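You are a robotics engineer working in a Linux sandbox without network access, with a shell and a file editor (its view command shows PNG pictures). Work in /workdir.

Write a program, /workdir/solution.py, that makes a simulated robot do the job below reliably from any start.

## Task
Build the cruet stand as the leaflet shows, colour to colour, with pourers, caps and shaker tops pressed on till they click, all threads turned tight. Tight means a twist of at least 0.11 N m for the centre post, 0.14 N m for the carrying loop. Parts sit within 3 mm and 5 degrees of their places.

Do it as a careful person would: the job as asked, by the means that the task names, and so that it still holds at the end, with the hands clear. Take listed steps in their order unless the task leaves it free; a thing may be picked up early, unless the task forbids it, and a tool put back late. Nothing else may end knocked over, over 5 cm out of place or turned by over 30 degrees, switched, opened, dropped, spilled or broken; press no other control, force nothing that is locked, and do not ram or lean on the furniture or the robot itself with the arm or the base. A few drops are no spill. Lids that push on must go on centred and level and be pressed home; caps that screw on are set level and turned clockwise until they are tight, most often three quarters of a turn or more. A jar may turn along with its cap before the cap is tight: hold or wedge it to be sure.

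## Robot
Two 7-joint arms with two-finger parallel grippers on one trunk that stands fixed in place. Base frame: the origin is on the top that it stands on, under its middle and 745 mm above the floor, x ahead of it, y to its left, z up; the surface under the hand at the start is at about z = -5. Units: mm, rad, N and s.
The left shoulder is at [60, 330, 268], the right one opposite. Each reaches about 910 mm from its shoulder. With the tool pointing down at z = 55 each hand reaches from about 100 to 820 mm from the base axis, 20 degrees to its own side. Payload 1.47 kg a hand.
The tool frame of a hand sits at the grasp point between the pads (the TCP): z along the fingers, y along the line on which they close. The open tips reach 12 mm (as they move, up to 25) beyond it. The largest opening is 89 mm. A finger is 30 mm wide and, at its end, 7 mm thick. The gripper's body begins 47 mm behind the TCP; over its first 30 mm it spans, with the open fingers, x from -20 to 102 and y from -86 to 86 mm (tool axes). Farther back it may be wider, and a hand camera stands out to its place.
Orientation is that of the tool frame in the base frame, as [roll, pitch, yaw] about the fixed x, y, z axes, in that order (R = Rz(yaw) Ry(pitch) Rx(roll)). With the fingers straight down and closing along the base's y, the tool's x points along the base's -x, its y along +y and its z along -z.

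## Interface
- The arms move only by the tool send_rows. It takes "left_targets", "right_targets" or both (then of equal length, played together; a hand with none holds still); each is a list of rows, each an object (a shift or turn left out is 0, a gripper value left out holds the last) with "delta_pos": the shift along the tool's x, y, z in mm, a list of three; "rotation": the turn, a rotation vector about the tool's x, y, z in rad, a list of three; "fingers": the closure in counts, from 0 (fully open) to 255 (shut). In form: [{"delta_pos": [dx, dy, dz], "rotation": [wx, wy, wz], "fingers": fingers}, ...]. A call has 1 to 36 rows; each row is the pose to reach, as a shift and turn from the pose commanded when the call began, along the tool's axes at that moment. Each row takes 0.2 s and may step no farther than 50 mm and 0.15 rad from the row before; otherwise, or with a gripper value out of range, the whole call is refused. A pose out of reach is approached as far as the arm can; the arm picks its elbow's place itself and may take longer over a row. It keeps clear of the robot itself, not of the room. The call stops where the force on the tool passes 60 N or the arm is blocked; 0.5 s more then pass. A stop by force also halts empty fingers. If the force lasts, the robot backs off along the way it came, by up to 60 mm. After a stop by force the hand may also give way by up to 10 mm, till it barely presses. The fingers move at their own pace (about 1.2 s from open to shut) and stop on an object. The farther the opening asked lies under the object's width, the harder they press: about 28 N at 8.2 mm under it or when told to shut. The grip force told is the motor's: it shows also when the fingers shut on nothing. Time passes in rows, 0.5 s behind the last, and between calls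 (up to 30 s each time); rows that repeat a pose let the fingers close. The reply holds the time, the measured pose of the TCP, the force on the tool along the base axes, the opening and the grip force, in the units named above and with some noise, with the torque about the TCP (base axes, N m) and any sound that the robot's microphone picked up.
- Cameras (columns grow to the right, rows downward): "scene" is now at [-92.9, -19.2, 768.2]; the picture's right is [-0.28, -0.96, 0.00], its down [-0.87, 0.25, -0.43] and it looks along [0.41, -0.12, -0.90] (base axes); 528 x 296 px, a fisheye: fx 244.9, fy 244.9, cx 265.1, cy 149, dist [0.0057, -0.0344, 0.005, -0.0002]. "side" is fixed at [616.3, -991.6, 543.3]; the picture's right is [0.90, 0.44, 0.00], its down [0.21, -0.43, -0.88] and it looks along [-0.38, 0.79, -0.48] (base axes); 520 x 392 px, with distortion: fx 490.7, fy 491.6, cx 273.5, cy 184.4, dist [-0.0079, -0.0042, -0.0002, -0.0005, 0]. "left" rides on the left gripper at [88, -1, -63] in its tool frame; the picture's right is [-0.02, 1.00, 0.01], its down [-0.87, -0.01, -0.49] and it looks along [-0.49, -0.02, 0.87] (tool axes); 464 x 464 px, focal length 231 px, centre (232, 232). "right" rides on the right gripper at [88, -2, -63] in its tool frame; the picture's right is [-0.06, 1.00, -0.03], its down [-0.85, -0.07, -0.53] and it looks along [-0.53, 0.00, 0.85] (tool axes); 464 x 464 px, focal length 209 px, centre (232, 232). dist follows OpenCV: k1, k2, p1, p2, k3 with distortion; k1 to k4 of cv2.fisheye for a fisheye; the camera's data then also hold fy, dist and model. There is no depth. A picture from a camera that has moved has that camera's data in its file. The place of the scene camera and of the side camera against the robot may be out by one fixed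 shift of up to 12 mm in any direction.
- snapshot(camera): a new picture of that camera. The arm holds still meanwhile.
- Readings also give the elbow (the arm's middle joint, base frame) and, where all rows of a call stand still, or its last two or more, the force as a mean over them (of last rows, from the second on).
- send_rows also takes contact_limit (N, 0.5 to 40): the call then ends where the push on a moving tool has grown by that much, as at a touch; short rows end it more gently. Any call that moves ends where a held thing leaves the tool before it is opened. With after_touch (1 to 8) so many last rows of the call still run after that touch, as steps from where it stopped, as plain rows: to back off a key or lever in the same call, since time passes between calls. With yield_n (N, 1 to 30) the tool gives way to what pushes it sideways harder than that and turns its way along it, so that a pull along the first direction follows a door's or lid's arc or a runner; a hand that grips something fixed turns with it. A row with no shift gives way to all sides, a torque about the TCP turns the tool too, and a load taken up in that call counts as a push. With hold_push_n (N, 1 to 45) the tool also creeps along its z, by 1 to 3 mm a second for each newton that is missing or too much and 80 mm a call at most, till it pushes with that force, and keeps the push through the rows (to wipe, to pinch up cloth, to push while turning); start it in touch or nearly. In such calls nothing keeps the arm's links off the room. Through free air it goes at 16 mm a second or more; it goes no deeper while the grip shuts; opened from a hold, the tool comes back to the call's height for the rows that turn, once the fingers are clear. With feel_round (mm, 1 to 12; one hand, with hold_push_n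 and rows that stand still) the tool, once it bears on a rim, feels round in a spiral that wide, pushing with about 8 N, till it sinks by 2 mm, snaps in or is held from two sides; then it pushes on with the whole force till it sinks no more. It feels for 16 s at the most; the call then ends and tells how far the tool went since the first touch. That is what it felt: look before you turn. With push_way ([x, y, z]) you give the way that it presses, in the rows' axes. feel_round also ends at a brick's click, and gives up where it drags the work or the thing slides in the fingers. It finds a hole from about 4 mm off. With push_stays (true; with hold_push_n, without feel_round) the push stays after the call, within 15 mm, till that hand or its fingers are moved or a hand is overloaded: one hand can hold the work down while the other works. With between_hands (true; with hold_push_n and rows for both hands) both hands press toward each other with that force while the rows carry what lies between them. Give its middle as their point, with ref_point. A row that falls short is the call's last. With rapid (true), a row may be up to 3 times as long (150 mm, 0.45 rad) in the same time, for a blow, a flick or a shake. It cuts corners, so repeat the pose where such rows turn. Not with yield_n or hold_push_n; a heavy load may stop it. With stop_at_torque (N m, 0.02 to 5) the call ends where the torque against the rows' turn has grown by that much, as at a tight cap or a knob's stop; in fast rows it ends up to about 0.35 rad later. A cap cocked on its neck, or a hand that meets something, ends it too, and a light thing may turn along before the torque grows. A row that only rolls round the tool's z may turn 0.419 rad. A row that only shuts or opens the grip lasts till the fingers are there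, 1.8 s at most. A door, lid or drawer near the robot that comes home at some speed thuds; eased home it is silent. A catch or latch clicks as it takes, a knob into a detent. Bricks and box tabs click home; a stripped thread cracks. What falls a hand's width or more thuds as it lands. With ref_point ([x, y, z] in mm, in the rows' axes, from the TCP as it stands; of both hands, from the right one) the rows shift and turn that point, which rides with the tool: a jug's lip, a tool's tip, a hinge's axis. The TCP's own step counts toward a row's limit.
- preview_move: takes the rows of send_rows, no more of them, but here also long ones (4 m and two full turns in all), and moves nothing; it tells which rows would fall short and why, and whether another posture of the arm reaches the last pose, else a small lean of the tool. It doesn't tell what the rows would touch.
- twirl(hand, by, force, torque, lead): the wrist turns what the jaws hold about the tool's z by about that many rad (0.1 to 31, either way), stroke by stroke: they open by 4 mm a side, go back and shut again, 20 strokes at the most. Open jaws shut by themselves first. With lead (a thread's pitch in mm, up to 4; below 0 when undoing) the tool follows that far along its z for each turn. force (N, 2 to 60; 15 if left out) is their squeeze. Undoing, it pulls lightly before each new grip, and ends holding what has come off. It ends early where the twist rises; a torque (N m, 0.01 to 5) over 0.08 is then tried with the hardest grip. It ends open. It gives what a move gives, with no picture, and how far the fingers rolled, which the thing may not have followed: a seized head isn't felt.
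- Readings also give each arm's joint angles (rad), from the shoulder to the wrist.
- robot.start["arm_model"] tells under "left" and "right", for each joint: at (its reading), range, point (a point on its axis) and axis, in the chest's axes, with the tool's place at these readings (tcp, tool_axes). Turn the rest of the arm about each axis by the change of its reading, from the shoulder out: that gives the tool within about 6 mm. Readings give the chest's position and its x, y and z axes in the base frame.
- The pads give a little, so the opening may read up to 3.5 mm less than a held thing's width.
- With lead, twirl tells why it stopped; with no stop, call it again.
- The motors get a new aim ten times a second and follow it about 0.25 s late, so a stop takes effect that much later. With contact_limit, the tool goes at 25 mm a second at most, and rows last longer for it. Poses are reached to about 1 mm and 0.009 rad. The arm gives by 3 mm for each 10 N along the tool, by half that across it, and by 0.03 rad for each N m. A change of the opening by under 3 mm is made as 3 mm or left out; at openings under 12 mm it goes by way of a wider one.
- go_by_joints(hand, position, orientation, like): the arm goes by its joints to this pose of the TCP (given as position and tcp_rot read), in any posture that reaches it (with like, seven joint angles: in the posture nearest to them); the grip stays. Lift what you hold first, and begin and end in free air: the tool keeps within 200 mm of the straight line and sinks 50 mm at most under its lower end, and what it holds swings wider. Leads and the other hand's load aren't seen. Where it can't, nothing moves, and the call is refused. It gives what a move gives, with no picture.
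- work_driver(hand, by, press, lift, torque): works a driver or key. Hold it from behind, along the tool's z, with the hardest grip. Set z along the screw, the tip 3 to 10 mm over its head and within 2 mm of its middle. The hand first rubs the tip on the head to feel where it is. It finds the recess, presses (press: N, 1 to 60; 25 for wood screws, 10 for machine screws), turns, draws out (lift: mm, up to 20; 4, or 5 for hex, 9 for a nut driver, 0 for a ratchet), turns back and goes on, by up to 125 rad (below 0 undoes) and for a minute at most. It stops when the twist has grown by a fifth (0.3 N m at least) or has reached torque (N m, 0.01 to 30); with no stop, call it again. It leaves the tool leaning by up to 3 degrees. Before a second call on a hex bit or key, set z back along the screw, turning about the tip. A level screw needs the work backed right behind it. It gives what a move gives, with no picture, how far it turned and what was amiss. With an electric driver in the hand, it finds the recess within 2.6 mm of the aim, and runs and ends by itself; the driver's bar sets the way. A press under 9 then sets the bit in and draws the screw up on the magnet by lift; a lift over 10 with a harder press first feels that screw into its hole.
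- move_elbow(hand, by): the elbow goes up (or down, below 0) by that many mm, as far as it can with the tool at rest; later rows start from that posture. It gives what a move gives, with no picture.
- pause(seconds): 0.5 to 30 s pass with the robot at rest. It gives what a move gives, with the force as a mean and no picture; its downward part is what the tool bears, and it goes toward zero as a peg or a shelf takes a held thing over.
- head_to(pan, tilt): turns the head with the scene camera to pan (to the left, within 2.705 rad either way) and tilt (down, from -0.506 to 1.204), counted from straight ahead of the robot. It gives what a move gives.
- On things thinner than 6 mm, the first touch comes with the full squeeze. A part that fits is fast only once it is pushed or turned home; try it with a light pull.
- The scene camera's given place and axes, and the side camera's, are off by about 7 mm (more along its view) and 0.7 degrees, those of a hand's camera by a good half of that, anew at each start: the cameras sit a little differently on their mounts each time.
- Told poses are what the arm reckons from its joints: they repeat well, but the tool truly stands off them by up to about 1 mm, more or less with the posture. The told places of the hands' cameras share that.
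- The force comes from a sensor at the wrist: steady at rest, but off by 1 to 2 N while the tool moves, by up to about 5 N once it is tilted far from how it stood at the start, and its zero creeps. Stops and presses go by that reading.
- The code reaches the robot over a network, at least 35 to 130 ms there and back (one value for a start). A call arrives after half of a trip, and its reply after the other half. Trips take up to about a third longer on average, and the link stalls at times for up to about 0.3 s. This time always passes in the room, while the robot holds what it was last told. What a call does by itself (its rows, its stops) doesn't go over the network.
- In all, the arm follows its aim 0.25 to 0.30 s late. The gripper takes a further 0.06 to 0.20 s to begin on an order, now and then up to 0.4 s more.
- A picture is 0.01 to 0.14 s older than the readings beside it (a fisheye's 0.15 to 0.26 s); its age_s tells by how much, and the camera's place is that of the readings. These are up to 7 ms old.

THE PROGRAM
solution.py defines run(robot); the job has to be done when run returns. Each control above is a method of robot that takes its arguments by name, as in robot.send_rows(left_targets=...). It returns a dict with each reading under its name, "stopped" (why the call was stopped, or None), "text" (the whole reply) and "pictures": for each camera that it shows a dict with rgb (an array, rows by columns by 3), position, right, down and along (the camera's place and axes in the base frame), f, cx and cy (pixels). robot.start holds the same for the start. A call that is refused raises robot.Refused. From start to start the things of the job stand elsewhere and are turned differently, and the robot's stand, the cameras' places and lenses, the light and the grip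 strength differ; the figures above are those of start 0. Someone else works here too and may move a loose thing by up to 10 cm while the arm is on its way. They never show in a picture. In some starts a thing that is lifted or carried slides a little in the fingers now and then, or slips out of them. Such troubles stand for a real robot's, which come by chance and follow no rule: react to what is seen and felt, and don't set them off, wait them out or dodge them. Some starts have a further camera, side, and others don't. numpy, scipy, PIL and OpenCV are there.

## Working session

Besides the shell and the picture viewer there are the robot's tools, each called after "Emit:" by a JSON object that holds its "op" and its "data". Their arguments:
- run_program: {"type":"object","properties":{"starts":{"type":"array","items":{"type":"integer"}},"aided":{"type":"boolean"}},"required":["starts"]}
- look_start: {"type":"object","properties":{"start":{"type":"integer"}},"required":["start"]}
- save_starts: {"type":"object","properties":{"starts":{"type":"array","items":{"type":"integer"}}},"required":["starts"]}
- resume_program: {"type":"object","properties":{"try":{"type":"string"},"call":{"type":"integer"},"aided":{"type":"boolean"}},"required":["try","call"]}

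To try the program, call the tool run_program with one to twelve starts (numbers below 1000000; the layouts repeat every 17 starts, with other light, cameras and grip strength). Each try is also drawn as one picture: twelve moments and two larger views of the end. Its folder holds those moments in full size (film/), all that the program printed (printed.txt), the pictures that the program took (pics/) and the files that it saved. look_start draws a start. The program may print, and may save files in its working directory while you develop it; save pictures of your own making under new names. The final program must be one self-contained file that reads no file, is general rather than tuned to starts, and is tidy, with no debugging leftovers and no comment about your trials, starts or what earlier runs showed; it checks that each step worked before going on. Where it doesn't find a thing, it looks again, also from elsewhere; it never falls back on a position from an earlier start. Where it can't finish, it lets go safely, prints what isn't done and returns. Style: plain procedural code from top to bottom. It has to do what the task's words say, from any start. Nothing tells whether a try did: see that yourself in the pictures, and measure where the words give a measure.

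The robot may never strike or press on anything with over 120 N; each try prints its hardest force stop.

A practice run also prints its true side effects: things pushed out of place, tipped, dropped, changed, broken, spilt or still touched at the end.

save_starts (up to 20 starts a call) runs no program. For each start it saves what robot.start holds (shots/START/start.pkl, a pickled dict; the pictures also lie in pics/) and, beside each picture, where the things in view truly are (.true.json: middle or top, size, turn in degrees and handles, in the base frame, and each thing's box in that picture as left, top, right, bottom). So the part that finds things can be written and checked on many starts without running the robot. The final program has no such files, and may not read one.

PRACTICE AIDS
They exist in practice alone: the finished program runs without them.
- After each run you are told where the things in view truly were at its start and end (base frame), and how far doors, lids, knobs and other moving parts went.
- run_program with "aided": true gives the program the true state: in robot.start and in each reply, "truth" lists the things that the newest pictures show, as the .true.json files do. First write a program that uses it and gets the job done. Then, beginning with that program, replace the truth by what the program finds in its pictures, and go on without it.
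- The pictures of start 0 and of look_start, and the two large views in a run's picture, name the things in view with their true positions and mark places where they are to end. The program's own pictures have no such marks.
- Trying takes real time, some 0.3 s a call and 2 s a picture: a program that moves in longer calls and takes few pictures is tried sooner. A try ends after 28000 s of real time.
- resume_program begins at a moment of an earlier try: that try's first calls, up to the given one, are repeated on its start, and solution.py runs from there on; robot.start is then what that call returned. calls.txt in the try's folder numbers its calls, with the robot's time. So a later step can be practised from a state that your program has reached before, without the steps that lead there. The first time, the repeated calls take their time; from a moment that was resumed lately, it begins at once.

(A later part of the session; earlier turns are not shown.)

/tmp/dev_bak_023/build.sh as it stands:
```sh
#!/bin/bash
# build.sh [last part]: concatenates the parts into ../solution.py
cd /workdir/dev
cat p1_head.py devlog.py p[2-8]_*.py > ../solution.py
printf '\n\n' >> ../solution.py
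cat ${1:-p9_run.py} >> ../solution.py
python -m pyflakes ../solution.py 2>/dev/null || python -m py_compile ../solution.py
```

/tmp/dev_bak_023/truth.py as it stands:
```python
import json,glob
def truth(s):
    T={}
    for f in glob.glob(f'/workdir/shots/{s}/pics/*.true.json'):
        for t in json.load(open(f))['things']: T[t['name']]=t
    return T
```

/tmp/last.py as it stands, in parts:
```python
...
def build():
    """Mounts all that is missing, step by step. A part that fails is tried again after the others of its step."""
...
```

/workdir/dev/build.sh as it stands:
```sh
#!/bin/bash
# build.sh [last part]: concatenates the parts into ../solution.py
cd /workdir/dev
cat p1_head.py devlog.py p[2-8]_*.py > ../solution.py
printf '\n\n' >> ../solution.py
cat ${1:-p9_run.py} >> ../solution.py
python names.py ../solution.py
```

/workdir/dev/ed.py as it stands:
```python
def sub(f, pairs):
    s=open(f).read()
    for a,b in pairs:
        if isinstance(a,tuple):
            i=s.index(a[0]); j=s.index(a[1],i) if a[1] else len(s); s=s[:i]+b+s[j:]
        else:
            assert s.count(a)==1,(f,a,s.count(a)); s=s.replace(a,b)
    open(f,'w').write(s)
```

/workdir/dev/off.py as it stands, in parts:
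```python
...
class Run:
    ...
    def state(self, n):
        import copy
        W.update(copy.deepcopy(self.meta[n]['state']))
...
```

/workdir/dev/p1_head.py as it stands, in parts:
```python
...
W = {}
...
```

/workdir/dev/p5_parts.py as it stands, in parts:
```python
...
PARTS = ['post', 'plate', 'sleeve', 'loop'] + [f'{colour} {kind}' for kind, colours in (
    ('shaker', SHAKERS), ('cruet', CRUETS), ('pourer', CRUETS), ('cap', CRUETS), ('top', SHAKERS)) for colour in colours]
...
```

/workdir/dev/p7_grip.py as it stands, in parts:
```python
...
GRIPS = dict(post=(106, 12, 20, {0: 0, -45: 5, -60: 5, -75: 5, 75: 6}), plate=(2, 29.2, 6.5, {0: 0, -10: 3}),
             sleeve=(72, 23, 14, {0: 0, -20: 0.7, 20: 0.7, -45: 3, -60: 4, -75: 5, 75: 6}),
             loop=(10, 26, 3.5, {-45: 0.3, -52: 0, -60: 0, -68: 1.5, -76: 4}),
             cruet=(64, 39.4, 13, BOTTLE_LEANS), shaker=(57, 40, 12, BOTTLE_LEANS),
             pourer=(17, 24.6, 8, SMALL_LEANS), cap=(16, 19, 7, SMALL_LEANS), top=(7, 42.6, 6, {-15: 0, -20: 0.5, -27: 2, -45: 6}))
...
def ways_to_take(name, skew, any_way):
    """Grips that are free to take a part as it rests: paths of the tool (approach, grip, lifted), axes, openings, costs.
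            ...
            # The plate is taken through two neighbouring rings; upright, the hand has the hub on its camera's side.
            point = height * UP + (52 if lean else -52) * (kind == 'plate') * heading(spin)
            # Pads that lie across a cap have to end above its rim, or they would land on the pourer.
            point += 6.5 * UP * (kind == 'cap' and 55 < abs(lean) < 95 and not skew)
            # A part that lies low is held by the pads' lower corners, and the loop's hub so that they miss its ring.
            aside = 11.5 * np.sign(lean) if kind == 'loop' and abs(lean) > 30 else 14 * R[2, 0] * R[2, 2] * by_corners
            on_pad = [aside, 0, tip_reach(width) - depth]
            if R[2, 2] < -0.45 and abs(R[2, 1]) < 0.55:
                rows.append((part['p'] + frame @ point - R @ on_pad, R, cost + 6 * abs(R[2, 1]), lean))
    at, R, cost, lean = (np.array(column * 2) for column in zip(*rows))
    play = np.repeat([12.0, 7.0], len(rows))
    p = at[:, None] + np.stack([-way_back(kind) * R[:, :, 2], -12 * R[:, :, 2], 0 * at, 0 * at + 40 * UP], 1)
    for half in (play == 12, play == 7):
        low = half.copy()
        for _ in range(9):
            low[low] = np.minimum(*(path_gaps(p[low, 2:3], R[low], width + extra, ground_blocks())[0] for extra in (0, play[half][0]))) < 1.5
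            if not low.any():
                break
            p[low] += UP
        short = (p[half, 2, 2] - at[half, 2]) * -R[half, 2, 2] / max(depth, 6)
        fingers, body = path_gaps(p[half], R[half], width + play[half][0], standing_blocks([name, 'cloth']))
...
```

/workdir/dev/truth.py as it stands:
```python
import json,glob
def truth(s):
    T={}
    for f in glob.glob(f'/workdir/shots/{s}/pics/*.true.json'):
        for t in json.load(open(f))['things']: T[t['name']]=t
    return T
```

```bash
cd /workdir
cat /tmp/t3a.txt /tmp/t3b.txt | cut -c1-200; grep -v '  \. ' runs/029_start53/log.txt | cut -c1-150 | head -20
```

```text
028_start51 32 1 6 2 4 3 5 1 1 1 2 3 3 3 5 7 
   black cap [101. 128.   5.] ('right', 90, 0.0, 7.4, 11.6, 14.7) -> [('left', -113, 0.0, 5.8, 6.5, 8.7)]
   yellow cap [ 201. -316.   13.] ('right', 90, 0.0, 7.6, 17.2, 20.1) -> [('right', -45, -1.6, 0.2, 6.6, 9.0)]
   yellow cap [ 201. -316.   13.] ('right', 90, 0.0, 7.4, 16.4, 19.3) -> [('right', -45, 1.6, 0.2, 6.6, 7.9)]
 5 4 
   red cap [145. 274.  13.] None -> [('left', -45, 1.6, 0.2, 7.4, 9.8)]
   red cap [145. 274.  13.] None -> [('left', -45, -1.6, 0.2, 7.4, 9.1)]
 6 7
028_start52 30 1 4 2 6 4 2 1 1 2 1 8 3 
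   blue pourer [140. 167.  12.] None -> [('right', -100, 0.4, 4.0, 8.4, 10.6)]
   red pourer [  96. -149.   12.] ('left', 75, 0.0, 6.1, 8.7, 10.5) -> []
 4 9 7 5 4 6 
   red cap [119. 479.   9.] None -> [('left', -35, -1.6, 0.9, 7.8, 9.2)]
 4 6 6
028_start53 27 1 4 2 3 3 2 2 1 1 1 7 4 4 7 7 6 3 3 
   blue cap [127. -99.   5.] ('left', 90, 0.0, 5.7, 9.7, 11.1) -> []
 4 5 
   red cap [157. 450.   5.] ('left', 90, 0.0, 7.4, 18.8, 21.0) -> [('left', -45, -1.2, 0.2, 6.8, 8.7)]
 8 5
028_start54 43 1 3 2 4 3 3 1 1 1 1 
   black pourer [ 179. -433.    5.] None -> [('right', -35, 1.6, 0.5, 7.3, 8.6)]
   yellow pourer [246. 360.   5.] ('right', 90, 0.0, 6.5, 11.3, 12.7) -> [('left', -113, 0.0, 4.6, 6.1, 7.3)]
 7 4 
   black cap [195. 214.  11.] ('right', 90, 0.0, 4.0, 8.0, 12.2) -> [('left', -125, 0.0, 5.5, 6.0, 8.0)]
 4 
   yellow cap [  96. -244.    3.] None -> [('left', 60, 1.6, 4.1, 12.6, 15.7)]
   yellow cap [  96. -244.    3.] None -> [('right', -35, -1.2, 4.5, 10.4, 11.2)]
   blue cap [  82. -427.    3.] None -> [('right', -125, -0.8, 5.5, 14.7, 17.2)]
   blue cap [  82. -427.    3.] None -> [('right', -35, -1.2, 0.9, 7.7, 10.3)]
   red cap [151. 295.   3.] ('right', -35, 0.0, 4.5, 15.0, 16.5) -> [('left', -45, 1.2, 0.9, 7.9, 9.3)]
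   red cap [151. 295.   3.] None -> [('left', -35, -1.6, 4.5, 10.0, 10.8)]
 4 7
028_start55 67 1 3 2 2 3 7 1 2 1 2 4 7 6 3 4 
   black cap [ 98. 111.   4.] ('left', -60, 0.0, 1.4, 10.8, 13.5) -> []
   yellow cap [ 276. -331.   12.] ('left', -60, 0.0, 2.5, 7.2, 11.6) -> []
 4 4 
   blue cap [ 195. -578.   12.] ('right', 90, 0.0, 4.0, 7.4, 10.0) -> []
 10 
   red cap [ 89. 225.   4.] None -> [('right', -35, -1.6, 4.5, 12.5, 13.8)]
 4 
   green top [327.  32.   9.] None -> [('left', -122, 0.0, 1.2, 2.5, 3.7)]

028_start56 31 1 3 2 6 4 3 2 1 1 1 8 6 4 8 9 4 8 
   yellow cap [127.  44.   0.] ('left', 90, 0.0, 9.2, 10.1, 12.3) -> [('right', -45, 1.6, 0.2, 6.5, 7.8)]
 5 9 
   red cap [134. 467.   0.] None -> [('left', -125, 0.0, 5.4, 6.1, 8.2)]
 4 
   orange top [349. 372.   5.] None -> [('left', -122, 0.0, 1.2, 2.9, 5.2)]
 5
023_start40 45 1 4 2 3 3 3 1 1 1 1 2 3 6 6 5 
   black cap [199. 231.  11.] ('right', -75, 0.0, 5.8, 9.6, 12.0) -> []
 7 
   yellow cap [ 286. -316.   11.] ('right', -45, 0.0, 0.2, 9.5, 11.4) -> []
 4 
   blue cap [ 148. -413.    3.] None -> [('right', 125, 0.0, 6.1, 10.9, 13.4)]
 4 9 4 9
025_start41 40 1 3 2 5 3 3 1 1 1 1 3 2 
   blue pourer [ 88. 229.   6.] ('right', 60, 0.0, 5.9, 13.8, 15.8) -> [('left', -45, 0.4, 3.1, 6.9, 8.1)]
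 4 4 5 
   yellow cap [ 150. -100.    3.] ('right', 90, 0.0, 9.1, 10.5, 12.2) -> []
   yellow cap [ 150. -100.    3.] ('right', -75, 0.0, 3.0, 11.8, 13.8) -> [('left', 90, 0.0, 4.0, 6.5, 8.4)]
 7 
   blue cap [ 102. -214.    3.] None -> [('left', 60, 1.6, 3.8, 11.5, 12.6)]
 4 9 4 5
025_start42 39 2 3 2 5 3 
   green shaker [332. 222.  73.] ('right', -20, 0.0, 0.0, 2.0, 12.5) -> [('left', -20, 0.0, 0.0, 0.4, 0.6)]
 1 1 1 2 8 3 3 8 2 
   black cap [121. 204.  20.] None -> [('left', 144, 0.0, 0.3, 0.8, 7.3)]
 3 3 
   blue cap [ 182. -415.   18.] None -> [('right', -125, 0.0, 5.5, 5.9, 7.9)]
 4 4 
   red cap [77. 71. 10.] None -> [('left', 125, 0.0, 5.9, 7.5, 9.7)]
 8 8
023_start43 86 1 4 2 4 3 10 1 2 1 1 
   black pourer [   5. -275.    9.] None -> []
 5 7 4 
   black cap [253. 265.  14.] ('right', 90, 0.0, 4.0, 8.3, 12.0) -> [('left', -113, 0.0, 4.9, 5.5, 7.7)]
 5 
   yellow cap [ 174. -284.   14.] None -> [('right', -45, -0.4, 2.2, 6.7, 9.9)]
   yellow cap [ 174. -284.   14.] None -> [('left', -113, 0.0, 7.1, 11.0, 13.0)]
 4 
   blue cap [ 143. -449.   14.] ('right', -75, 0.0, 4.5, 14.4, 17.3) -> [('right', -45, 1.6, 0.2, 6.5, 7.8)]
 6 
   red cap [186. 283.  14.] ('right', 90, 0.0, 7.4, 11.8, 13.2) -> [('left', -45, 1.2, 0.2, 6.6, 9.1)]
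 5 
   green top [ 274. -445.   11.] ('right', -20, 0.0, 2.9, 3.5, 10.3) -> [('right', -15, 0.0, 2.5, 3.2, 4.4)]

028_start61 43 1 4 2 4 3 5 1 
   yellow cruet [ 697. -441.   16.] None -> []
 1 2 3 5 4 7 8 4 
   yellow cap [ 197. -416.    5.] None -> [('left', -60, -1.6, 1.1, 8.8, 9.9)]
 4 5 7 
   red cap [ 312. -561.   13.] ('right', -45, 0.0, 1.0, 9.0, 10.4) -> []
 4 6 8
028_start62 84 1 5 2 2 3 3 1 1 1 1 5 
   yellow pourer [ 275. -341.   15.] ('right', -45, 0.0, 0.0, 8.7, 10.1) -> []
 8 4 
   black cap [228. 453.   6.] None -> [('left', 148, 0.0, 0.0, 0.5, 8.7)]
 1 4 
   yellow cap [ 135. -103.    4.] ('right', 90, 0.0, 9.0, 15.5, 18.2) -> [('right', 60, -1.6, 2.9, 7.5, 8.7)]
 9 
   blue cap [ 183. -342.   12.] None -> [('right', -45, 1.2, 0.2, 6.7, 8.0)]
   red cap [194. 353.   4.] None -> [('left', -45, -1.6, 0.2, 6.8, 8.4)]
 6 4 
   green top [351. 268.   9.] None -> [('left', -126, 0.0, 1.4, 3.0, 6.1)]

025_start46 23 1 4 2 8 2 5 7 1 6 2 
   black pourer [ 117. -518.    4.] ('right', -75, 0.0, 6.1, 17.2, 19.9) -> [('right', -45, 1.6, 0.0, 6.9, 7.8)]
 6 
   blue pourer [119.  18.   4.] None -> [('left', -45, -1.6, 0.5, 5.8, 6.7)]
 3 5 
   black cap [116. 169.   2.] None -> [('right', -45, -1.6, 0.2, 7.0, 9.6)]
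 8 
   yellow cap [ 155. -253.    2.] None -> [('right', 125, -0.4, 5.3, 12.5, 14.9)]
 5 10 4 10 5 8
028_start64 38 3 4 2 6 6 3 1 4 1 1 2 3 
   blue pourer [173. 457.  13.] ('right', -60, 0.0, 4.6, 9.5, 12.4) -> [('left', -125, 0.0, 5.1, 5.7, 7.9)]
 3 4 5 4 
   yellow cap [101. 107.   2.] ('left', -45, 0.0, 4.1, 14.3, 15.8) -> [('left', -113, 0.0, 5.8, 7.1, 9.0)]
 4 8 4 
   red cap [ 34. 569.   2.] ('left', 90, 0.0, 4.0, 12.3, 14.7) -> [('left', -45, 1.6, 0.2, 6.6, 7.8)]
   orange top [467. -23.   7.] ('left', -15, 0.0, 2.5, 4.2, 14.1) -> []
   green top [302. 503.   7.] ('left', -20, 0.0, 2.9, 3.5, 11.1) -> [('left', -15, 0.0, 2.5, 3.2, 4.4)]

028_start48 50 1 4 2 4 3 9 1 3 1 2 2 
   yellow pourer [194. 329.   7.] None -> [('left', -45, -1.2, 0.0, 7.1, 9.1)]
 1 
   red pourer [ 201. -481.   15.] ('right', 60, 0.0, 5.9, 11.7, 12.9) -> [('right', 60, -1.6, 2.0, 6.5, 7.8)]
 5 
   black cap [189. 254.  12.] None -> [('left', -125, 0.0, 5.5, 5.9, 8.4)]
 4 
   yellow cap [ 255. -445.   12.] None -> [('right', -113, 0.0, 4.9, 5.5, 7.4)]
 5 8 
   red cap [ 253. -319.   12.] ('right', -75, 0.0, 3.7, 12.0, 14.9) -> [('right', -125, 0.0, 5.5, 6.0, 8.2)]
 4 
   orange top [312.  38.   9.] None -> [('left', -122, 0.0, 1.2, 2.5, 3.6)]
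   green top [ 415. -444.    9.] ('right', -20, 0.0, 2.9, 3.4, 10.7) -> [('right', -15, 0.0, 2.5, 3.1, 4.5)]

028_start49 31 1 3 2 5 3 8 1 2 1 1 4 3 9 
   red pourer [ 122. -438.   12.] None -> [('right', -45, 1.6, 0.4, 6.9, 7.8)]
 7 4 7 
   yellow cap [ 252. -242.   17.] ('right', 90, 0.0, 7.4, 15.5, 18.0) -> [('right', -45, 1.6, 0.2, 6.5, 8.0)]
 6 
   blue cap [ 166. -412.   17.] None -> [('right', -45, 1.2, 0.2, 6.6, 8.0)]
   red cap [202. 316.   9.] None -> [('left', -35, 0.4, 4.5, 9.9, 11.7)]
   red cap [202. 316.   9.] None -> [('left', -35, 1.6, 4.5, 12.1, 12.9)]
 4 6
028_start50 157 1 3 2 4 3 
   green shaker [ 441. -427.   72.] ('right', -20, 0.0, 0.0, 0.6, 10.7) -> [('right', -20, 0.0, 0.0, 0.6, 1.4)]
 1 3 1 2 
   black pourer [67. 16. 14.] None -> []
 4 7 4 6 
   black cap [166. 236.   9.] ('right', 90, 0.0, 7.4, 11.5, 14.9) -> [('right', -113, 0.0, 4.9, 8.3, 10.3)]
 7 8 4 4 4 
   red cap [ 247. -390.   17.] ('right', -75, 0.0, 3.0, 10.5, 13.3) -> [('right', 60, -1.6, 2.4, 6.9, 8.3)]
   orange top [299.  30.  14.] None -> [('left', -122, 0.0, 1.2, 2.5, 3.6)]
   green top [ 429. -569.   14.] None -> [('right', -122, 0.0, 1.2, 2.5, 5.7)]

[1069.3 1010]    snap 1 left
[1071.5 1012]    snap 2 left
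[1071.5 1013] plate 0.55 [ 0.28  0.4  30.59] -5.35
[1071.5 1013] lean blue cruet 0.14 0.45 [0.15 0.32 0.94]
[1071.5 1014] grip blue cap ('left', 0, 0.0, 0.0, 0.4, 1.4) [ 0.29 -0.14 -0.16  2.31  0.36  1.11 -2.05]
[1076.8 1018]    snap 3 left
[1076.8 1018] grip blue cap ('left', 0, 0.0, 0.0, 0.4, 1.4)
[1076.8 1018] still there blue cap 0.52
[1094.4 1045]    snap 4 left
[1096.5 1047]    snap 5 left
[1096.5 1048] plate 0.58 [-0.19 -0.08 30.56] -8.55
[1096.5 1048] lean blue cruet 0.47 0.28 [0.2  0.29 0.94]
[1096.5 1048] INSPECT blue cap 0.68 [-1.95  0.89 -0.25] 0.05 [4, 5]
[1099.7 1051]    snap 6 left
[1101.9 1053]    snap 7 left
[1101.9 1054] plate 0.64 [ 0.18 -0.65 30.53] -8.28
[1101.9 1054] lean blue cruet 0.46 0.28 [0.2  0.29 0.94]
[1101.9 1054] INSPECT blue cap 0.66 [-1.75  0.64 -0.27] 0.04 [6, 7]
[1105.2 1057]    snap 8 left
[1107.2 1059]    snap 9 left
```

```bash
cd /workdir/dev; cat > d3.py <<'EOF'
from off import *
import off
for d in ('028_start61','025_start44','025_start46'):
    r=Run(d); n=next(i for i in range(1,len(r.meta)) if len(r.meta[i]['state']['parts'])); r.state(n); W['unseen']=[]; W['tried']=[]
    for name in PARTS[4:10]:
        P=W['parts'][name]
        if P['R'][2,2]>0.7: continue
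        print(d,name,(P['p']-W['board'][0])@W['board'][1],P['R'][:,2]@W['board'][1],(W['fixtures'][0]['middle']-W['board'][0])@W['board'][1])
        g=GRIPS['cruet']
        for h in (64,45,25):
            GRIPS['cruet']=(h,)+g[1:]
            p,R,w,c,lean=ways_to_take(name,0,True)
            print(h,{int(l):round(c[lean==l].min(),1).item() for l in set(lean) if np.isfinite(c[lean==l].min())})
        GRIPS['cruet']=g
EOF
python d3.py
```

```text
028_start61 yellow cruet [ 268.44 -271.15   -4.62] [ 1.    0.01 -0.  ] [329.16   8.   104.63]
64 {-30: 0.3, -60: 4.1, -45: 1.0, 85: 9.7, 60: 4.1}
45 {-30: 0.3, -125: 9.1, -45: 2.0, 85: 9.7, 125: 9.1}
25 {-30: 2.0, -125: 7.4, 100: 7.4, -100: 7.4, -113: 6.8, 85: 9.7, 125: 7.4}
025_start44 yellow cruet [ 286.51 -261.15   -4.59] [1.   0.08 0.  ] [348.31   8.    87.8 ]
64 {100: 11.2, -100: 11.2, 85: 11.0}
45 {100: 10.9, -100: 10.9, 85: 10.7}
25 {-125: 9.6, 100: 10.4, -100: 10.4, 85: 10.3, 125: 9.6}
025_start46 black cruet [ 60.43 474.67  -4.6 ] [-0.04  1.    0.  ] [348.31  -0.    87.8 ]
64 {-125: 6.8, 100: 4.0, -100: 4.0, 75: 4.0, -113: 4.5, 85: 5.0, 125: 5.0}
45 {-125: 6.8, 100: 4.0, -100: 4.0, 75: 4.0, -113: 4.5, 85: 5.0, 125: 5.0}
25 {-125: 6.8, -60: 4.4, 100: 4.0, -100: 4.0, 75: 4.0, -113: 5.1, 85: 5.0, 60: 4.4, 125: 5.8}
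025_start46 blue cruet [ 330.5  -317.75   -4.6 ] [-1.  0. -0.] [348.31  -0.    87.8 ]
64 {-125: 5.2, -60: 5.0, 100: 4.0, -100: 4.0, -113: 4.5, 85: 7.3, 125: 5.0}
45 {-125: 5.2, -60: 3.0, 100: 4.0, -100: 4.0, 75: 7.2, -113: 4.5, -45: 5.4, 85: 5.4, 125: 5.0}
25 {-125: 5.2, -60: 3.0, 100: 4.0, -100: 4.0, 75: 4.1, -113: 4.5, -45: 2.0, 85: 5.0, 60: 6.9, 125: 5.0}
```

```bash
cd /workdir/dev; cat > /tmp/e.py <<'EOF'
from ed import sub
sub('p7_grip.py',[
("""                rows.append((part['p'] + frame @ point - R @ on_pad, R, cost + 6 * abs(R[2, 1]), lean))
""","""                rows.append((part['p'] + frame @ point - R @ on_pad, R, cost + 6 * abs(R[2, 1]), lean))
                if abs(lean) > 90 and height > 50:
                    # A long part that is only to be moved may be taken near its foot, too.
                    rows.append((rows[-1][0] - 36 * frame[:, 2], R, rows[-1][2] + 1, lean))
"""),
])
EOF
PYTHONPATH=. python /tmp/e.py; python t3.py 028_start61 025_start44 | grep -E "cruet|start"; ./build.sh
```

```text
028_start61 32 1 4 2 4 3 5 1 
   yellow cruet [ 697. -441.   16.] None -> [('right', -113, 0.0, 8.2, 9.5, 10.8)]
025_start44 32 1 4 2 4 3 5 1 
   yellow cruet [ 713. -424.   15.] None -> [('right', 100, 0.0, 11.2, 12.3, 13.6)]
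unused: ['_copy']
```

Emit:
{"op": "run_program", "data": {"starts": [69,70,78,81,63,60,57,59,75,65,67,72], "aided": true}}

```text
start 69: the program ran to its end; ended at 1575 s after 993 calls; force stops 0; side effects: none; picture: runs/030_start69/film.png
truly, at the start (base frame, mm): ring plate middle [411.0, 450.0, 22.0], turned 7.0 degrees; wooden sleeve middle [466.0, 231.0, 53.0], turned 23.0 degrees; soy cruet middle [453.0, 12.0, 59.0], turned -119.0 degrees; vinegar cruet middle [400.0, -219.0, 59.0], turned -67.0 degrees; chilli cruet middle [308.0, 580.0, 59.0], turned 102.0 degrees; sesame cruet middle [472.0, -102.0, 59.0], turned -170.0 degrees; pepper shaker middle [387.0, 589.0, 47.0], turned 92.0 degrees; spice shaker middle [549.0, -194.0, 47.0], turned -142.0 degrees; centre post middle [368.0, 298.0, 79.0], turned 37.0 degrees; carrying loop middle [457.0, 122.0, 17.0], turned -136.0 degrees; black pourer middle [235.0, -190.0, 20.0], turned -16.0 degrees; black spout cap middle [116.0, 550.0, 9.0], turned -159.0 degrees; blue pourer middle [140.0, 171.0, 12.0], turned -82.0 degrees; blue spout cap middle [222.0, -126.0, 17.0], turned -83.0 degrees; red pourer middle [97.0, -152.0, 12.0], turned 121.0 degrees; red spout cap middle [71.0, 503.0, 9.0], turned 155.0 degrees
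truly, at the end (base frame, mm): ring plate middle [310.0, 168.0, 60.0], turned 35.0 degrees; wooden sleeve middle [309.0, 168.0, 111.0], turned -46.0 degrees; soy cruet middle [305.0, 228.0, 71.0], turned 52.0 degrees; vinegar cruet middle [359.0, 202.0, 71.0], turned -30.0 degrees; chilli cruet middle [363.0, 142.0, 71.0], turned -41.0 degrees; sesame cruet middle [315.0, 108.0, 71.0], turned 94.0 degrees; pepper shaker middle [261.0, 133.0, 59.0], turned -113.0 degrees; spice shaker middle [254.0, 193.0, 59.0], turned 87.0 degrees; centre post middle [309.0, 168.0, 91.0], turned 13.0 degrees; carrying loop middle [309.0, 168.0, 184.0], turned -57.0 degrees; black pourer middle [305.0, 228.0, 130.0], turned 64.0 degrees; black spout cap middle [305.0, 228.0, 144.0], turned -15.0 degrees; blue pourer middle [359.0, 202.0, 130.0], turned -123.0 degrees; blue spout cap middle [359.0, 202.0, 144.0], turned 98.0 degrees; red pourer middle [363.0, 142.0, 130.0], turned -48.0 degrees; red spout cap middle [363.0, 142.0, 144.0], turned -46.0 degrees
The cruet stand is built.

start 70: the program ran to its end; ended at 1758 s after 1159 calls; force stops 0; side effects: none; picture: runs/030_start70/film.png
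truly, at the start (base frame, mm): ring plate middle [539.0, 369.0, 18.0], turned -57.0 degrees; wooden sleeve middle [524.0, 188.0, 48.0], turned -24.0 degrees; soy cruet middle [477.0, -72.0, 55.0], turned -93.0 degrees; vinegar cruet middle [391.0, -158.0, 55.0], turned 145.0 degrees; chilli cruet middle [347.0, -254.0, 55.0], turned 11.0 degrees; sesame cruet middle [412.0, 512.0, 55.0], turned -6.0 degrees; pepper shaker middle [552.0, 497.0, 43.0], turned 133.0 degrees; spice shaker middle [508.0, -267.0, 43.0], turned -30.0 degrees; centre post middle [440.0, 283.0, 75.0], turned -24.0 degrees; carrying loop middle [518.0, 102.0, 13.0], turned -20.0 degrees; black pourer middle [198.0, -150.0, 16.0], turned -8.0 degrees; black spout cap middle [239.0, -14.0, 13.0], turned 30.0 degrees; blue pourer middle [200.0, 372.0, 8.0], turned 134.0 degrees; blue spout cap middle [127.0, -99.0, 5.0], turned 162.0 degrees; red pourer middle [259.0, -197.0, 17.0], turned -23.0 degrees; red spout cap middle [155.0, 450.0, 5.0], turned 163.0 degrees
truly, at the end (base frame, mm): ring plate middle [362.0, 136.0, 56.0], turned -102.0 degrees; wooden sleeve middle [362.0, 136.0, 106.0], turned -63.0 degrees; soy cruet middle [374.0, 195.0, 67.0], turned 76.0 degrees; vinegar cruet middle [419.0, 155.0, 67.0], turned 178.0 degrees; chilli cruet middle [407.0, 97.0, 67.0], turned -46.0 degrees; sesame cruet middle [349.0, 77.0, 67.0], turned 133.0 degrees; pepper shaker middle [305.0, 118.0, 55.0], turned 31.0 degrees; spice shaker middle [317.0, 177.0, 55.0], turned 137.0 degrees; centre post middle [361.0, 137.0, 87.0], turned -35.0 degrees; carrying loop middle [361.0, 137.0, 179.0], turned -92.0 degrees; black pourer middle [374.0, 195.0, 126.0], turned 60.0 degrees; black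 spout cap middle [374.0, 195.0, 139.0], turned 33.0 degrees; blue pourer middle [419.0, 155.0, 126.0], turned 64.0 degrees; blue spout cap middle [419.0, 155.0, 139.0], turned 64.0 degrees; red pourer middle [407.0, 97.0, 126.0], turned -119.0 degrees; red spout cap middle [407.0, 97.0, 139.0], turned -35.0 degrees
The cruet stand is built.

start 78: the program ran to its end; ended at 1429 s after 885 calls; force stops 0; side effects: none; picture: runs/030_start78/film.png
truly, at the start (base frame, mm): ring plate middle [449.0, 75.0, 17.0], turned 111.0 degrees; wooden sleeve middle [508.0, -188.0, 48.0], turned -56.0 degrees; soy cruet middle [380.0, -565.0, 54.0], turned -11.0 degrees; vinegar cruet middle [564.0, -589.0, 54.0], turned 141.0 degrees; chilli cruet middle [321.0, 174.0, 54.0], turned -93.0 degrees; sesame cruet middle [667.0, -432.0, 15.0], turned -85.0 degrees; pepper shaker middle [461.0, -378.0, 42.0], turned 100.0 degrees; spice shaker middle [439.0, 239.0, 42.0], turned 138.0 degrees; centre post middle [384.0, -31.0, 74.0], turned 97.0 degrees; carrying loop middle [348.0, -375.0, 12.0], turned 39.0 degrees; black pourer middle [216.0, 5.0, 15.0], turned 156.0 degrees; black spout cap middle [208.0, 124.0, 12.0], turned -179.0 degrees; blue pourer middle [241.0, -453.0, 15.0], turned 81.0 degrees; blue spout cap middle [260.0, 93.0, 12.0], turned 129.0 degrees; red pourer middle [242.0, -605.0, 15.0], turned -35.0 degrees; red spout cap middle [312.0, -561.0, 12.0], turned 162.0 degrees
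truly, at the end (base frame, mm): ring plate middle [343.0, -193.0, 55.0], turned 34.0 degrees; wooden sleeve middle [342.0, -193.0, 106.0], turned -21.0 degrees; soy cruet middle [337.0, -133.0, 66.0], turned -119.0 degrees; vinegar cruet middle [393.0, -161.0, 66.0], turned 145.0 degrees; chilli cruet middle [397.0, -220.0, 66.0], turned -91.0 degrees; sesame cruet middle [346.0, -254.0, 66.0], turned 22.0 degrees; pepper shaker middle [292.0, -226.0, 54.0], turned -21.0 degrees; spice shaker middle [288.0, -167.0, 54.0], turned -83.0 degrees; centre post middle [342.0, -193.0, 87.0], turned 56.0 degrees; carrying loop middle [342.0, -193.0, 179.0], turned -17.0 degrees; black pourer middle [337.0, -133.0, 126.0], turned 48.0 degrees; black spout cap middle [337.0, -133.0, 139.0], turned 47.0 degrees; blue pourer middle [393.0, -161.0, 126.0], turned 68.0 degrees; blue spout cap middle [393.0, -161.0, 139.0], turned 63.0 degrees; red pourer middle [397.0, -220.0, 126.0], turned 75.0 degrees; red spout cap middle [397.0, -220.0, 139.0], turned 40.0 degrees
The cruet stand is built.

start 81: the program ran to its end; ended at 1542 s after 984 calls; force stops 0; side effects: none; picture: runs/030_start81/film.png
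truly, at the start (base frame, mm): ring plate middle [442.0, 616.0, 12.0], turned -41.0 degrees; wooden sleeve middle [524.0, 105.0, 44.0], turned -11.0 degrees; soy cruet middle [304.0, 564.0, 50.0], turned -2.0 degrees; vinegar cruet middle [442.0, 101.0, 50.0], turned 89.0 degrees; chilli cruet middle [455.0, 43.0, 50.0], turned -142.0 degrees; sesame cruet middle [507.0, -149.0, 50.0], turned 136.0 degrees; pepper shaker middle [335.0, 44.0, 38.0], turned 61.0 degrees; spice shaker middle [281.0, 708.0, 38.0], turned -162.0 degrees; centre post middle [340.0, 449.0, 71.0], turned 104.0 degrees; carrying loop middle [498.0, 379.0, 8.0], turned 72.0 degrees; black pourer middle [256.0, -165.0, 12.0], turned -158.0 degrees; black spout cap middle [99.0, 565.0, 1.0], turned -172.0 degrees; blue pourer middle [173.0, 453.0, 12.0], turned 93.0 degrees; blue spout cap middle [175.0, -97.0, 1.0], turned -72.0 degrees; red pourer middle [230.0, 27.0, 12.0], turned 136.0 degrees; red spout cap middle [33.0, 567.0, 1.0], turned -86.0 degrees
truly, at the end (base frame, mm): ring plate middle [312.0, 277.0, 51.0], turned 155.0 degrees; wooden sleeve middle [312.0, 276.0, 102.0], turned 39.0 degrees; soy cruet middle [306.0, 337.0, 62.0], turned 82.0 degrees; vinegar cruet middle [360.0, 311.0, 62.0], turned -3.0 degrees; chilli cruet middle [366.0, 252.0, 62.0], turned 133.0 degrees; sesame cruet middle [317.0, 217.0, 62.0], turned 6.0 degrees; pepper shaker middle [263.0, 241.0, 50.0], turned 6.0 degrees; spice shaker middle [258.0, 302.0, 50.0], turned -81.0 degrees; centre post middle [312.0, 276.0, 83.0], turned 127.0 degrees; carrying loop middle [312.0, 276.0, 175.0], turned -87.0 degrees; black pourer middle [306.0, 337.0, 122.0], turned 9.0 degrees; black spout cap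 middle [306.0, 337.0, 135.0], turned 50.0 degrees; blue pourer middle [360.0, 311.0, 122.0], turned -29.0 degrees; blue spout cap middle [360.0, 311.0, 135.0], turned 139.0 degrees; red pourer middle [366.0, 252.0, 122.0], turned -59.0 degrees; red spout cap middle [366.0, 252.0, 135.0], turned -39.0 degrees
The cruet stand is built.

start 63: the program ran to its end; ended at 1552 s after 1005 calls; force stops 0; side effects: none; picture: runs/030_start63/film.png
truly, at the start (base frame, mm): ring plate middle [457.0, 140.0, 14.0], turned -156.0 degrees; wooden sleeve middle [480.0, -91.0, 45.0], turned -35.0 degrees; soy cruet middle [361.0, 388.0, 12.0], turned 6.0 degrees; vinegar cruet middle [661.0, -431.0, 12.0], turned 94.0 degrees; chilli cruet middle [435.0, 251.0, 51.0], turned -126.0 degrees; sesame cruet middle [488.0, -565.0, 51.0], turned -158.0 degrees; pepper shaker middle [538.0, -323.0, 39.0], turned -154.0 degrees; spice shaker middle [491.0, -470.0, 39.0], turned -3.0 degrees; centre post middle [371.0, 30.0, 72.0], turned 153.0 degrees; carrying loop middle [508.0, -251.0, 9.0], turned 16.0 degrees; black pourer middle [116.0, -515.0, 5.0], turned -64.0 degrees; black spout cap middle [117.0, 169.0, 2.0], turned -76.0 degrees; blue pourer middle [119.0, 23.0, 5.0], turned -73.0 degrees; blue spout cap middle [332.0, -448.0, 10.0], turned -11.0 degrees; red pourer middle [167.0, -581.0, 5.0], turned 166.0 degrees; red spout cap middle [211.0, 189.0, 10.0], turned -50.0 degrees
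truly, at the end (base frame, mm): ring plate middle [336.0, -132.0, 52.0], turned -145.0 degrees; wooden sleeve middle [337.0, -133.0, 103.0], turned 13.0 degrees; soy cruet middle [332.0, -72.0, 63.0], turned -121.0 degrees; vinegar cruet middle [386.0, -99.0, 63.0], turned 40.0 degrees; chilli cruet middle [390.0, -158.0, 63.0], turned -78.0 degrees; sesame cruet middle [341.0, -192.0, 63.0], turned 119.0 degrees; pepper shaker middle [287.0, -166.0, 51.0], turned 44.0 degrees; spice shaker middle [283.0, -106.0, 51.0], turned 180.0 degrees; centre post middle [336.0, -132.0, 84.0], turned 142.0 degrees; carrying loop middle [336.0, -132.0, 176.0], turned -180.0 degrees; black pourer middle [332.0, -72.0, 123.0], turned 142.0 degrees; black spout cap middle [332.0, -72.0, 136.0], turned 48.0 degrees; blue pourer middle [386.0, -99.0, 123.0], turned -46.0 degrees; blue spout cap middle [386.0, -99.0, 136.0], turned -42.0 degrees; red pourer middle [390.0, -158.0, 123.0], turned -67.0 degrees; red spout cap middle [390.0, -158.0, 136.0], turned 3.0 degrees
The cruet stand is built.

start 60: the program ran to its end; ended at 1441 s after 914 calls; force stops 0; side effects: none; picture: runs/030_start60/film.png
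truly, at the start (base frame, mm): ring plate middle [425.0, 105.0, 19.0], turned -53.0 degrees; wooden sleeve middle [334.0, -311.0, 50.0], turned 48.0 degrees; soy cruet middle [414.0, -572.0, 56.0], turned -60.0 degrees; vinegar cruet middle [374.0, -416.0, 56.0], turned -46.0 degrees; chilli cruet middle [297.0, -336.0, 56.0], turned -118.0 degrees; sesame cruet middle [351.0, 223.0, 56.0], turned -142.0 degrees; pepper shaker middle [248.0, -545.0, 44.0], turned 88.0 degrees; spice shaker middle [414.0, 280.0, 44.0], turned -19.0 degrees; centre post middle [365.0, -7.0, 76.0], turned 9.0 degrees; carrying loop middle [395.0, -307.0, 14.0], turned -166.0 degrees; black pourer middle [121.0, -567.0, 17.0], turned -92.0 degrees; black spout cap middle [253.0, 264.0, 14.0], turned -176.0 degrees; blue pourer middle [124.0, -94.0, 9.0], turned 117.0 degrees; blue spout cap middle [144.0, -448.0, 14.0], turned -34.0 degrees; red pourer middle [156.0, -401.0, 17.0], turned 142.0 degrees; red spout cap middle [187.0, 283.0, 14.0], turned 68.0 degrees
truly, at the end (base frame, mm): ring plate middle [289.0, -145.0, 57.0], turned -95.0 degrees; wooden sleeve middle [290.0, -144.0, 108.0], turned 13.0 degrees; soy cruet middle [295.0, -85.0, 68.0], turned -2.0 degrees; vinegar cruet middle [344.0, -118.0, 68.0], turned 10.0 degrees; chilli cruet middle [339.0, -177.0, 68.0], turned -122.0 degrees; sesame cruet middle [284.0, -205.0, 68.0], turned 152.0 degrees; pepper shaker middle [236.0, -169.0, 56.0], turned 96.0 degrees; spice shaker middle [240.0, -110.0, 56.0], turned 172.0 degrees; centre post middle [290.0, -144.0, 88.0], turned -9.0 degrees; carrying loop middle [290.0, -144.0, 181.0], turned -112.0 degrees; black pourer middle [295.0, -85.0, 127.0], turned -22.0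 degrees; black spout cap middle [295.0, -85.0, 141.0], turned 40.0 degrees; blue pourer middle [344.0, -118.0, 127.0], turned 41.0 degrees; blue spout cap middle [344.0, -118.0, 141.0], turned 87.0 degrees; red pourer middle [339.0, -177.0, 127.0], turned 23.0 degrees; red spout cap middle [339.0, -177.0, 141.0], turned -14.0 degrees
The cruet stand is built.

start 57: the program ran to its end; ended at 1675 s after 1111 calls; force stops 0; side effects: none; picture: runs/030_start57/film.png
truly, at the start (base frame, mm): ring plate middle [462.0, 125.0, 16.0], turned 65.0 degrees; wooden sleeve middle [460.0, -274.0, 47.0], turned -74.0 degrees; soy cruet middle [479.0, -551.0, 53.0], turned -125.0 degrees; vinegar cruet middle [328.0, -394.0, 53.0], turned -117.0 degrees; chilli cruet middle [498.0, -384.0, 53.0], turned -54.0 degrees; sesame cruet middle [423.0, -312.0, 53.0], turned 159.0 degrees; pepper shaker middle [345.0, 305.0, 41.0], turned 2.0 degrees; spice shaker middle [418.0, 245.0, 41.0], turned -36.0 degrees; centre post middle [378.0, -20.0, 74.0], turned -65.0 degrees; carrying loop middle [518.0, -130.0, 11.0], turned -14.0 degrees; black pourer middle [279.0, -516.0, 15.0], turned -127.0 degrees; black spout cap middle [199.0, 233.0, 12.0], turned 4.0 degrees; blue pourer middle [279.0, 41.0, 15.0], turned 142.0 degrees; blue spout cap middle [147.0, -412.0, 4.0], turned -70.0 degrees; red pourer middle [258.0, 98.0, 15.0], turned -65.0 degrees; red spout cap middle [267.0, 233.0, 12.0], turned -36.0 degrees
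truly, at the end (base frame, mm): ring plate middle [330.0, -142.0, 54.0], turned 28.0 degrees; wooden sleeve middle [329.0, -143.0, 105.0], turned -47.0 degrees; soy cruet middle [332.0, -83.0, 65.0], turned -104.0 degrees; vinegar cruet middle [383.0, -114.0, 65.0], turned 1.0 degrees; chilli cruet middle [380.0, -174.0, 65.0], turned -43.0 degrees; sesame cruet middle [326.0, -202.0, 65.0], turned 97.0 degrees; pepper shaker middle [276.0, -169.0, 53.0], turned -111.0 degrees; spice shaker middle [279.0, -111.0, 53.0], turned 67.0 degrees; centre post middle [329.0, -142.0, 86.0], turned -68.0 degrees; carrying loop middle [329.0, -142.0, 178.0], turned -160.0 degrees; black pourer middle [332.0, -83.0, 125.0], turned -5.0 degrees; black spout cap middle [332.0, -83.0, 138.0], turned 50.0 degrees; blue pourer middle [383.0, -114.0, 125.0], turned 144.0 degrees; blue spout cap middle [383.0, -114.0, 138.0], turned 86.0 degrees; red pourer middle [380.0, -174.0, 125.0], turned -58.0 degrees; red spout cap middle [380.0, -174.0, 138.0], turned 28.0 degrees
The cruet stand is built.

start 59: the program ran to its end; ended at 1602 s after 1069 calls; force stops 0; side effects: none; picture: runs/030_start59/film.png
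truly, at the start (base frame, mm): ring plate middle [448.0, 137.0, 21.0], turned -117.0 degrees; wooden sleeve middle [443.0, -79.0, 53.0], turned -69.0 degrees; soy cruet middle [363.0, -499.0, 59.0], turned -80.0 degrees; vinegar cruet middle [332.0, -568.0, 59.0], turned 10.0 degrees; chilli cruet middle [281.0, 105.0, 59.0], turned 94.0 degrees; sesame cruet middle [419.0, -623.0, 59.0], turned -41.0 degrees; pepper shaker middle [332.0, 222.0, 47.0], turned 150.0 degrees; spice shaker middle [399.0, -367.0, 47.0], turned -73.0 degrees; centre post middle [315.0, -62.0, 79.0], turned -119.0 degrees; carrying loop middle [304.0, -382.0, 17.0], turned 139.0 degrees; black pourer middle [159.0, -18.0, 20.0], turned 43.0 degrees; black spout cap middle [121.0, 206.0, 17.0], turned -18.0 degrees; blue pourer middle [248.0, -610.0, 20.0], turned 95.0 degrees; blue spout cap middle [182.0, -414.0, 17.0], turned 162.0 degrees; red pourer middle [233.0, -550.0, 20.0], turned -39.0 degrees; red spout cap middle [77.0, 72.0, 9.0], turned 13.0 degrees
truly, at the end (base frame, mm): ring plate middle [275.0, -182.0, 60.0], turned -28.0 degrees; wooden sleeve middle [274.0, -183.0, 111.0], turned -125.0 degrees; soy cruet middle [273.0, -123.0, 71.0], turned -33.0 degrees; vinegar cruet middle [326.0, -150.0, 71.0], turned 118.0 degrees; chilli cruet middle [329.0, -210.0, 71.0], turned 110.0 degrees; sesame cruet middle [278.0, -243.0, 71.0], turned -100.0 degrees; pepper shaker middle [224.0, -215.0, 59.0], turned 46.0 degrees; spice shaker middle [222.0, -155.0, 59.0], turned 79.0 degrees; centre post middle [275.0, -183.0, 92.0], turned 154.0 degrees; carrying loop middle [275.0, -183.0, 184.0], turned -145.0 degrees; black pourer middle [273.0, -123.0, 131.0], turned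 59.0 degrees; black spout cap middle [273.0, -123.0, 144.0], turned -5.0 degrees; blue pourer middle [326.0, -150.0, 131.0], turned 88.0 degrees; blue spout cap middle [326.0, -150.0, 144.0], turned -1.0 degrees; red pourer middle [329.0, -210.0, 131.0], turned -71.0 degrees; red spout cap middle [329.0, -210.0, 144.0], turned 17.0 degrees
The cruet stand is built.

start 75: the program ran to its end; ended at 1458 s after 922 calls; force stops 0; side effects: none; picture: runs/030_start75/film.png
truly, at the start (base frame, mm): ring plate middle [459.0, 323.0, 16.0], turned 24.0 degrees; wooden sleeve middle [354.0, -163.0, 46.0], turned 74.0 degrees; soy cruet middle [421.0, -167.0, 53.0], turned 15.0 degrees; vinegar cruet middle [442.0, 460.0, 53.0], turned 101.0 degrees; chilli cruet middle [500.0, -262.0, 53.0], turned -66.0 degrees; sesame cruet middle [332.0, 348.0, 53.0], turned -50.0 degrees; pepper shaker middle [349.0, -357.0, 41.0], turned 137.0 degrees; spice shaker middle [388.0, -231.0, 41.0], turned 63.0 degrees; centre post middle [353.0, 189.0, 73.0], turned -173.0 degrees; carrying loop middle [460.0, 118.0, 11.0], turned -79.0 degrees; black pourer middle [189.0, -326.0, 14.0], turned -131.0 degrees; black spout cap middle [253.0, 406.0, 11.0], turned -98.0 degrees; blue pourer middle [87.0, 223.0, 6.0], turned 74.0 degrees; blue spout cap middle [102.0, -215.0, 3.0], turned -90.0 degrees; red pourer middle [210.0, -392.0, 14.0], turned -150.0 degrees; red spout cap middle [211.0, 386.0, 11.0], turned 112.0 degrees
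truly, at the end (base frame, mm): ring plate middle [315.0, 35.0, 54.0], turned -33.0 degrees; wooden sleeve middle [315.0, 35.0, 104.0], turned 68.0 degrees; soy cruet middle [318.0, 94.0, 65.0], turned 71.0 degrees; vinegar cruet middle [368.0, 62.0, 65.0], turned 99.0 degrees; chilli cruet middle [366.0, 1.0, 65.0], turned -98.0 degrees; sesame cruet middle [314.0, -24.0, 65.0], turned -64.0 degrees; pepper shaker middle [261.0, 8.0, 53.0], turned -1.0 degrees; spice shaker middle [266.0, 67.0, 53.0], turned -105.0 degrees; centre post middle [316.0, 35.0, 85.0], turned 170.0 degrees; carrying loop middle [316.0, 35.0, 177.0], turned -99.0 degrees; black pourer middle [318.0, 94.0, 124.0], turned -15.0 degrees; black spout cap middle [318.0, 94.0, 137.0], turned 43.0 degrees; blue pourer middle [368.0, 62.0, 124.0], turned -14.0 degrees; blue spout cap middle [368.0, 62.0, 137.0], turned -14.0 degrees; red pourer middle [366.0, 1.0, 124.0], turned 1.0 degrees; red spout cap middle [366.0, 1.0, 137.0], turned -3.0 degrees
The cruet stand is built.

start 65: the program ran to its end; ended at 1425 s after 863 calls; force stops 0; side effects: none; picture: runs/030_start65/film.png
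truly, at the start (base frame, mm): ring plate middle [431.0, 80.0, 17.0], turned 4.0 degrees; wooden sleeve middle [461.0, -351.0, 48.0], turned 165.0 degrees; soy cruet middle [336.0, -541.0, 54.0], turned 110.0 degrees; vinegar cruet middle [389.0, -386.0, 54.0], turned 17.0 degrees; chilli cruet middle [430.0, 250.0, 54.0], turned 95.0 degrees; sesame cruet middle [312.0, 271.0, 54.0], turned -76.0 degrees; pepper shaker middle [499.0, -507.0, 42.0], turned -88.0 degrees; spice shaker middle [318.0, -404.0, 42.0], turned -141.0 degrees; centre post middle [355.0, -4.0, 75.0], turned -121.0 degrees; carrying loop middle [470.0, -228.0, 12.0], turned -116.0 degrees; black pourer middle [183.0, -594.0, 16.0], turned -170.0 degrees; black spout cap middle [189.0, 254.0, 13.0], turned -65.0 degrees; blue pourer middle [149.0, -25.0, 7.0], turned 130.0 degrees; blue spout cap middle [196.0, 153.0, 13.0], turned -110.0 degrees; red pourer middle [204.0, -479.0, 16.0], turned -169.0 degrees; red spout cap middle [254.0, -319.0, 13.0], turned -77.0 degrees
truly, at the end (base frame, mm): ring plate middle [301.0, -156.0, 55.0], turned -31.0 degrees; wooden sleeve middle [301.0, -157.0, 106.0], turned -105.0 degrees; soy cruet middle [302.0, -96.0, 66.0], turned -130.0 degrees; vinegar cruet middle [354.0, -128.0, 66.0], turned 76.0 degrees; chilli cruet middle [354.0, -187.0, 66.0], turned 79.0 degrees; sesame cruet middle [301.0, -217.0, 66.0], turned -92.0 degrees; pepper shaker middle [250.0, -186.0, 54.0], turned 92.0 degrees; spice shaker middle [249.0, -125.0, 54.0], turned -7.0 degrees; centre post middle [302.0, -157.0, 87.0], turned -151.0 degrees; carrying loop middle [302.0, -157.0, 179.0], turned -5.0 degrees; black pourer middle [302.0, -96.0, 126.0], turned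 26.0 degrees; black spout cap middle [302.0, -96.0, 139.0], turned 44.0 degrees; blue pourer middle [354.0, -128.0, 126.0], turned -20.0 degrees; blue spout cap middle [354.0, -128.0, 139.0], turned 59.0 degrees; red pourer middle [354.0, -187.0, 126.0], turned -49.0 degrees; red spout cap middle [354.0, -187.0, 139.0], turned -47.0 degrees
The cruet stand is built.

start 67: the program ran to its end; ended at 1442 s after 902 calls; force stops 0; side effects: none; picture: runs/030_start67/film.png
truly, at the start (base frame, mm): ring plate middle [461.0, 69.0, 20.0], turned 46.0 degrees; wooden sleeve middle [311.0, -376.0, 51.0], turned 161.0 degrees; soy cruet middle [465.0, -487.0, 57.0], turned 105.0 degrees; vinegar cruet middle [315.0, -526.0, 57.0], turned -11.0 degrees; chilli cruet middle [354.0, 260.0, 57.0], turned 112.0 degrees; sesame cruet middle [317.0, 189.0, 57.0], turned 104.0 degrees; pepper shaker middle [440.0, -427.0, 45.0], turned -27.0 degrees; spice shaker middle [380.0, -485.0, 45.0], turned 44.0 degrees; centre post middle [344.0, -9.0, 78.0], turned 82.0 degrees; carrying loop middle [455.0, -220.0, 15.0], turned 63.0 degrees; black pourer middle [172.0, -656.0, 10.0], turned -69.0 degrees; black spout cap middle [160.0, 229.0, 7.0], turned 107.0 degrees; blue pourer middle [180.0, 51.0, 19.0], turned -105.0 degrees; blue spout cap middle [73.0, -567.0, 7.0], turned 92.0 degrees; red pourer middle [125.0, -522.0, 19.0], turned 137.0 degrees; red spout cap middle [246.0, -390.0, 16.0], turned -122.0 degrees
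truly, at the end (base frame, mm): ring plate middle [281.0, -170.0, 58.0], turned -36.0 degrees; wooden sleeve middle [281.0, -170.0, 109.0], turned 179.0 degrees; soy cruet middle [287.0, -110.0, 69.0], turned -128.0 degrees; vinegar cruet middle [335.0, -145.0, 69.0], turned 87.0 degrees; chilli cruet middle [329.0, -206.0, 69.0], turned 153.0 degrees; sesame cruet middle [274.0, -230.0, 69.0], turned -142.0 degrees; pepper shaker middle [225.0, -195.0, 57.0], turned 96.0 degrees; spice shaker middle [232.0, -134.0, 57.0], turned -153.0 degrees; centre post middle [280.0, -170.0, 90.0], turned 31.0 degrees; carrying loop middle [280.0, -170.0, 182.0], turned -73.0 degrees; black pourer middle [287.0, -110.0, 129.0], turned -55.0 degrees; black spout cap middle [287.0, -110.0, 142.0], turned 30.0 degrees; blue pourer middle [335.0, -145.0, 129.0], turned 43.0 degrees; blue spout cap middle [335.0, -145.0, 142.0], turned -93.0 degrees; red pourer middle [329.0, -206.0, 129.0], turned -174.0 degrees; red spout cap middle [329.0, -206.0, 142.0], turned 39.0 degrees
The cruet stand is built.

start 72: the program ran to its end; ended at 1403 s after 892 calls; force stops 0; side effects: none; picture: runs/030_start72/film.png
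truly, at the start (base frame, mm): ring plate middle [505.0, 198.0, 13.0], turned -100.0 degrees; wooden sleeve middle [512.0, -247.0, 47.0], turned 76.0 degrees; soy cruet middle [519.0, -426.0, 54.0], turned 120.0 degrees; vinegar cruet middle [370.0, 258.0, 54.0], turned -82.0 degrees; chilli cruet middle [319.0, 117.0, 54.0], turned 40.0 degrees; sesame cruet middle [521.0, -606.0, 54.0], turned -12.0 degrees; pepper shaker middle [520.0, -324.0, 42.0], turned 175.0 degrees; spice shaker middle [445.0, -601.0, 42.0], turned -179.0 degrees; centre post middle [379.0, -24.0, 74.0], turned -117.0 degrees; carrying loop middle [493.0, -126.0, 12.0], turned 34.0 degrees; black pourer middle [133.0, -470.0, 7.0], turned 131.0 degrees; black spout cap middle [95.0, 111.0, 4.0], turned -32.0 degrees; blue pourer middle [146.0, -46.0, 7.0], turned 101.0 degrees; blue spout cap middle [195.0, -578.0, 12.0], turned 101.0 degrees; red pourer middle [205.0, -526.0, 15.0], turned 61.0 degrees; red spout cap middle [88.0, 225.0, 4.0], turned -96.0 degrees
truly, at the end (base frame, mm): ring plate middle [318.0, -155.0, 55.0], turned -149.0 degrees; wooden sleeve middle [318.0, -155.0, 105.0], turned 100.0 degrees; soy cruet middle [319.0, -95.0, 66.0], turned -108.0 degrees; vinegar cruet middle [370.0, -126.0, 66.0], turned -71.0 degrees; chilli cruet middle [369.0, -185.0, 66.0], turned 127.0 degrees; sesame cruet middle [317.0, -215.0, 66.0], turned -103.0 degrees; pepper shaker middle [265.0, -184.0, 54.0], turned -53.0 degrees; spice shaker middle [266.0, -124.0, 54.0], turned -150.0 degrees; centre post middle [318.0, -155.0, 86.0], turned -104.0 degrees; carrying loop middle [318.0, -155.0, 178.0], turned -158.0 degrees; black pourer middle [319.0, -95.0, 125.0], turned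 131.0 degrees; black spout cap middle [319.0, -95.0, 138.0], turned 41.0 degrees; blue pourer middle [370.0, -126.0, 125.0], turned 42.0 degrees; blue spout cap middle [370.0, -126.0, 138.0], turned 56.0 degrees; red pourer middle [369.0, -185.0, 125.0], turned 22.0 degrees; red spout cap middle [369.0, -185.0, 138.0], turned 26.0 degrees
The cruet stand is built.
```

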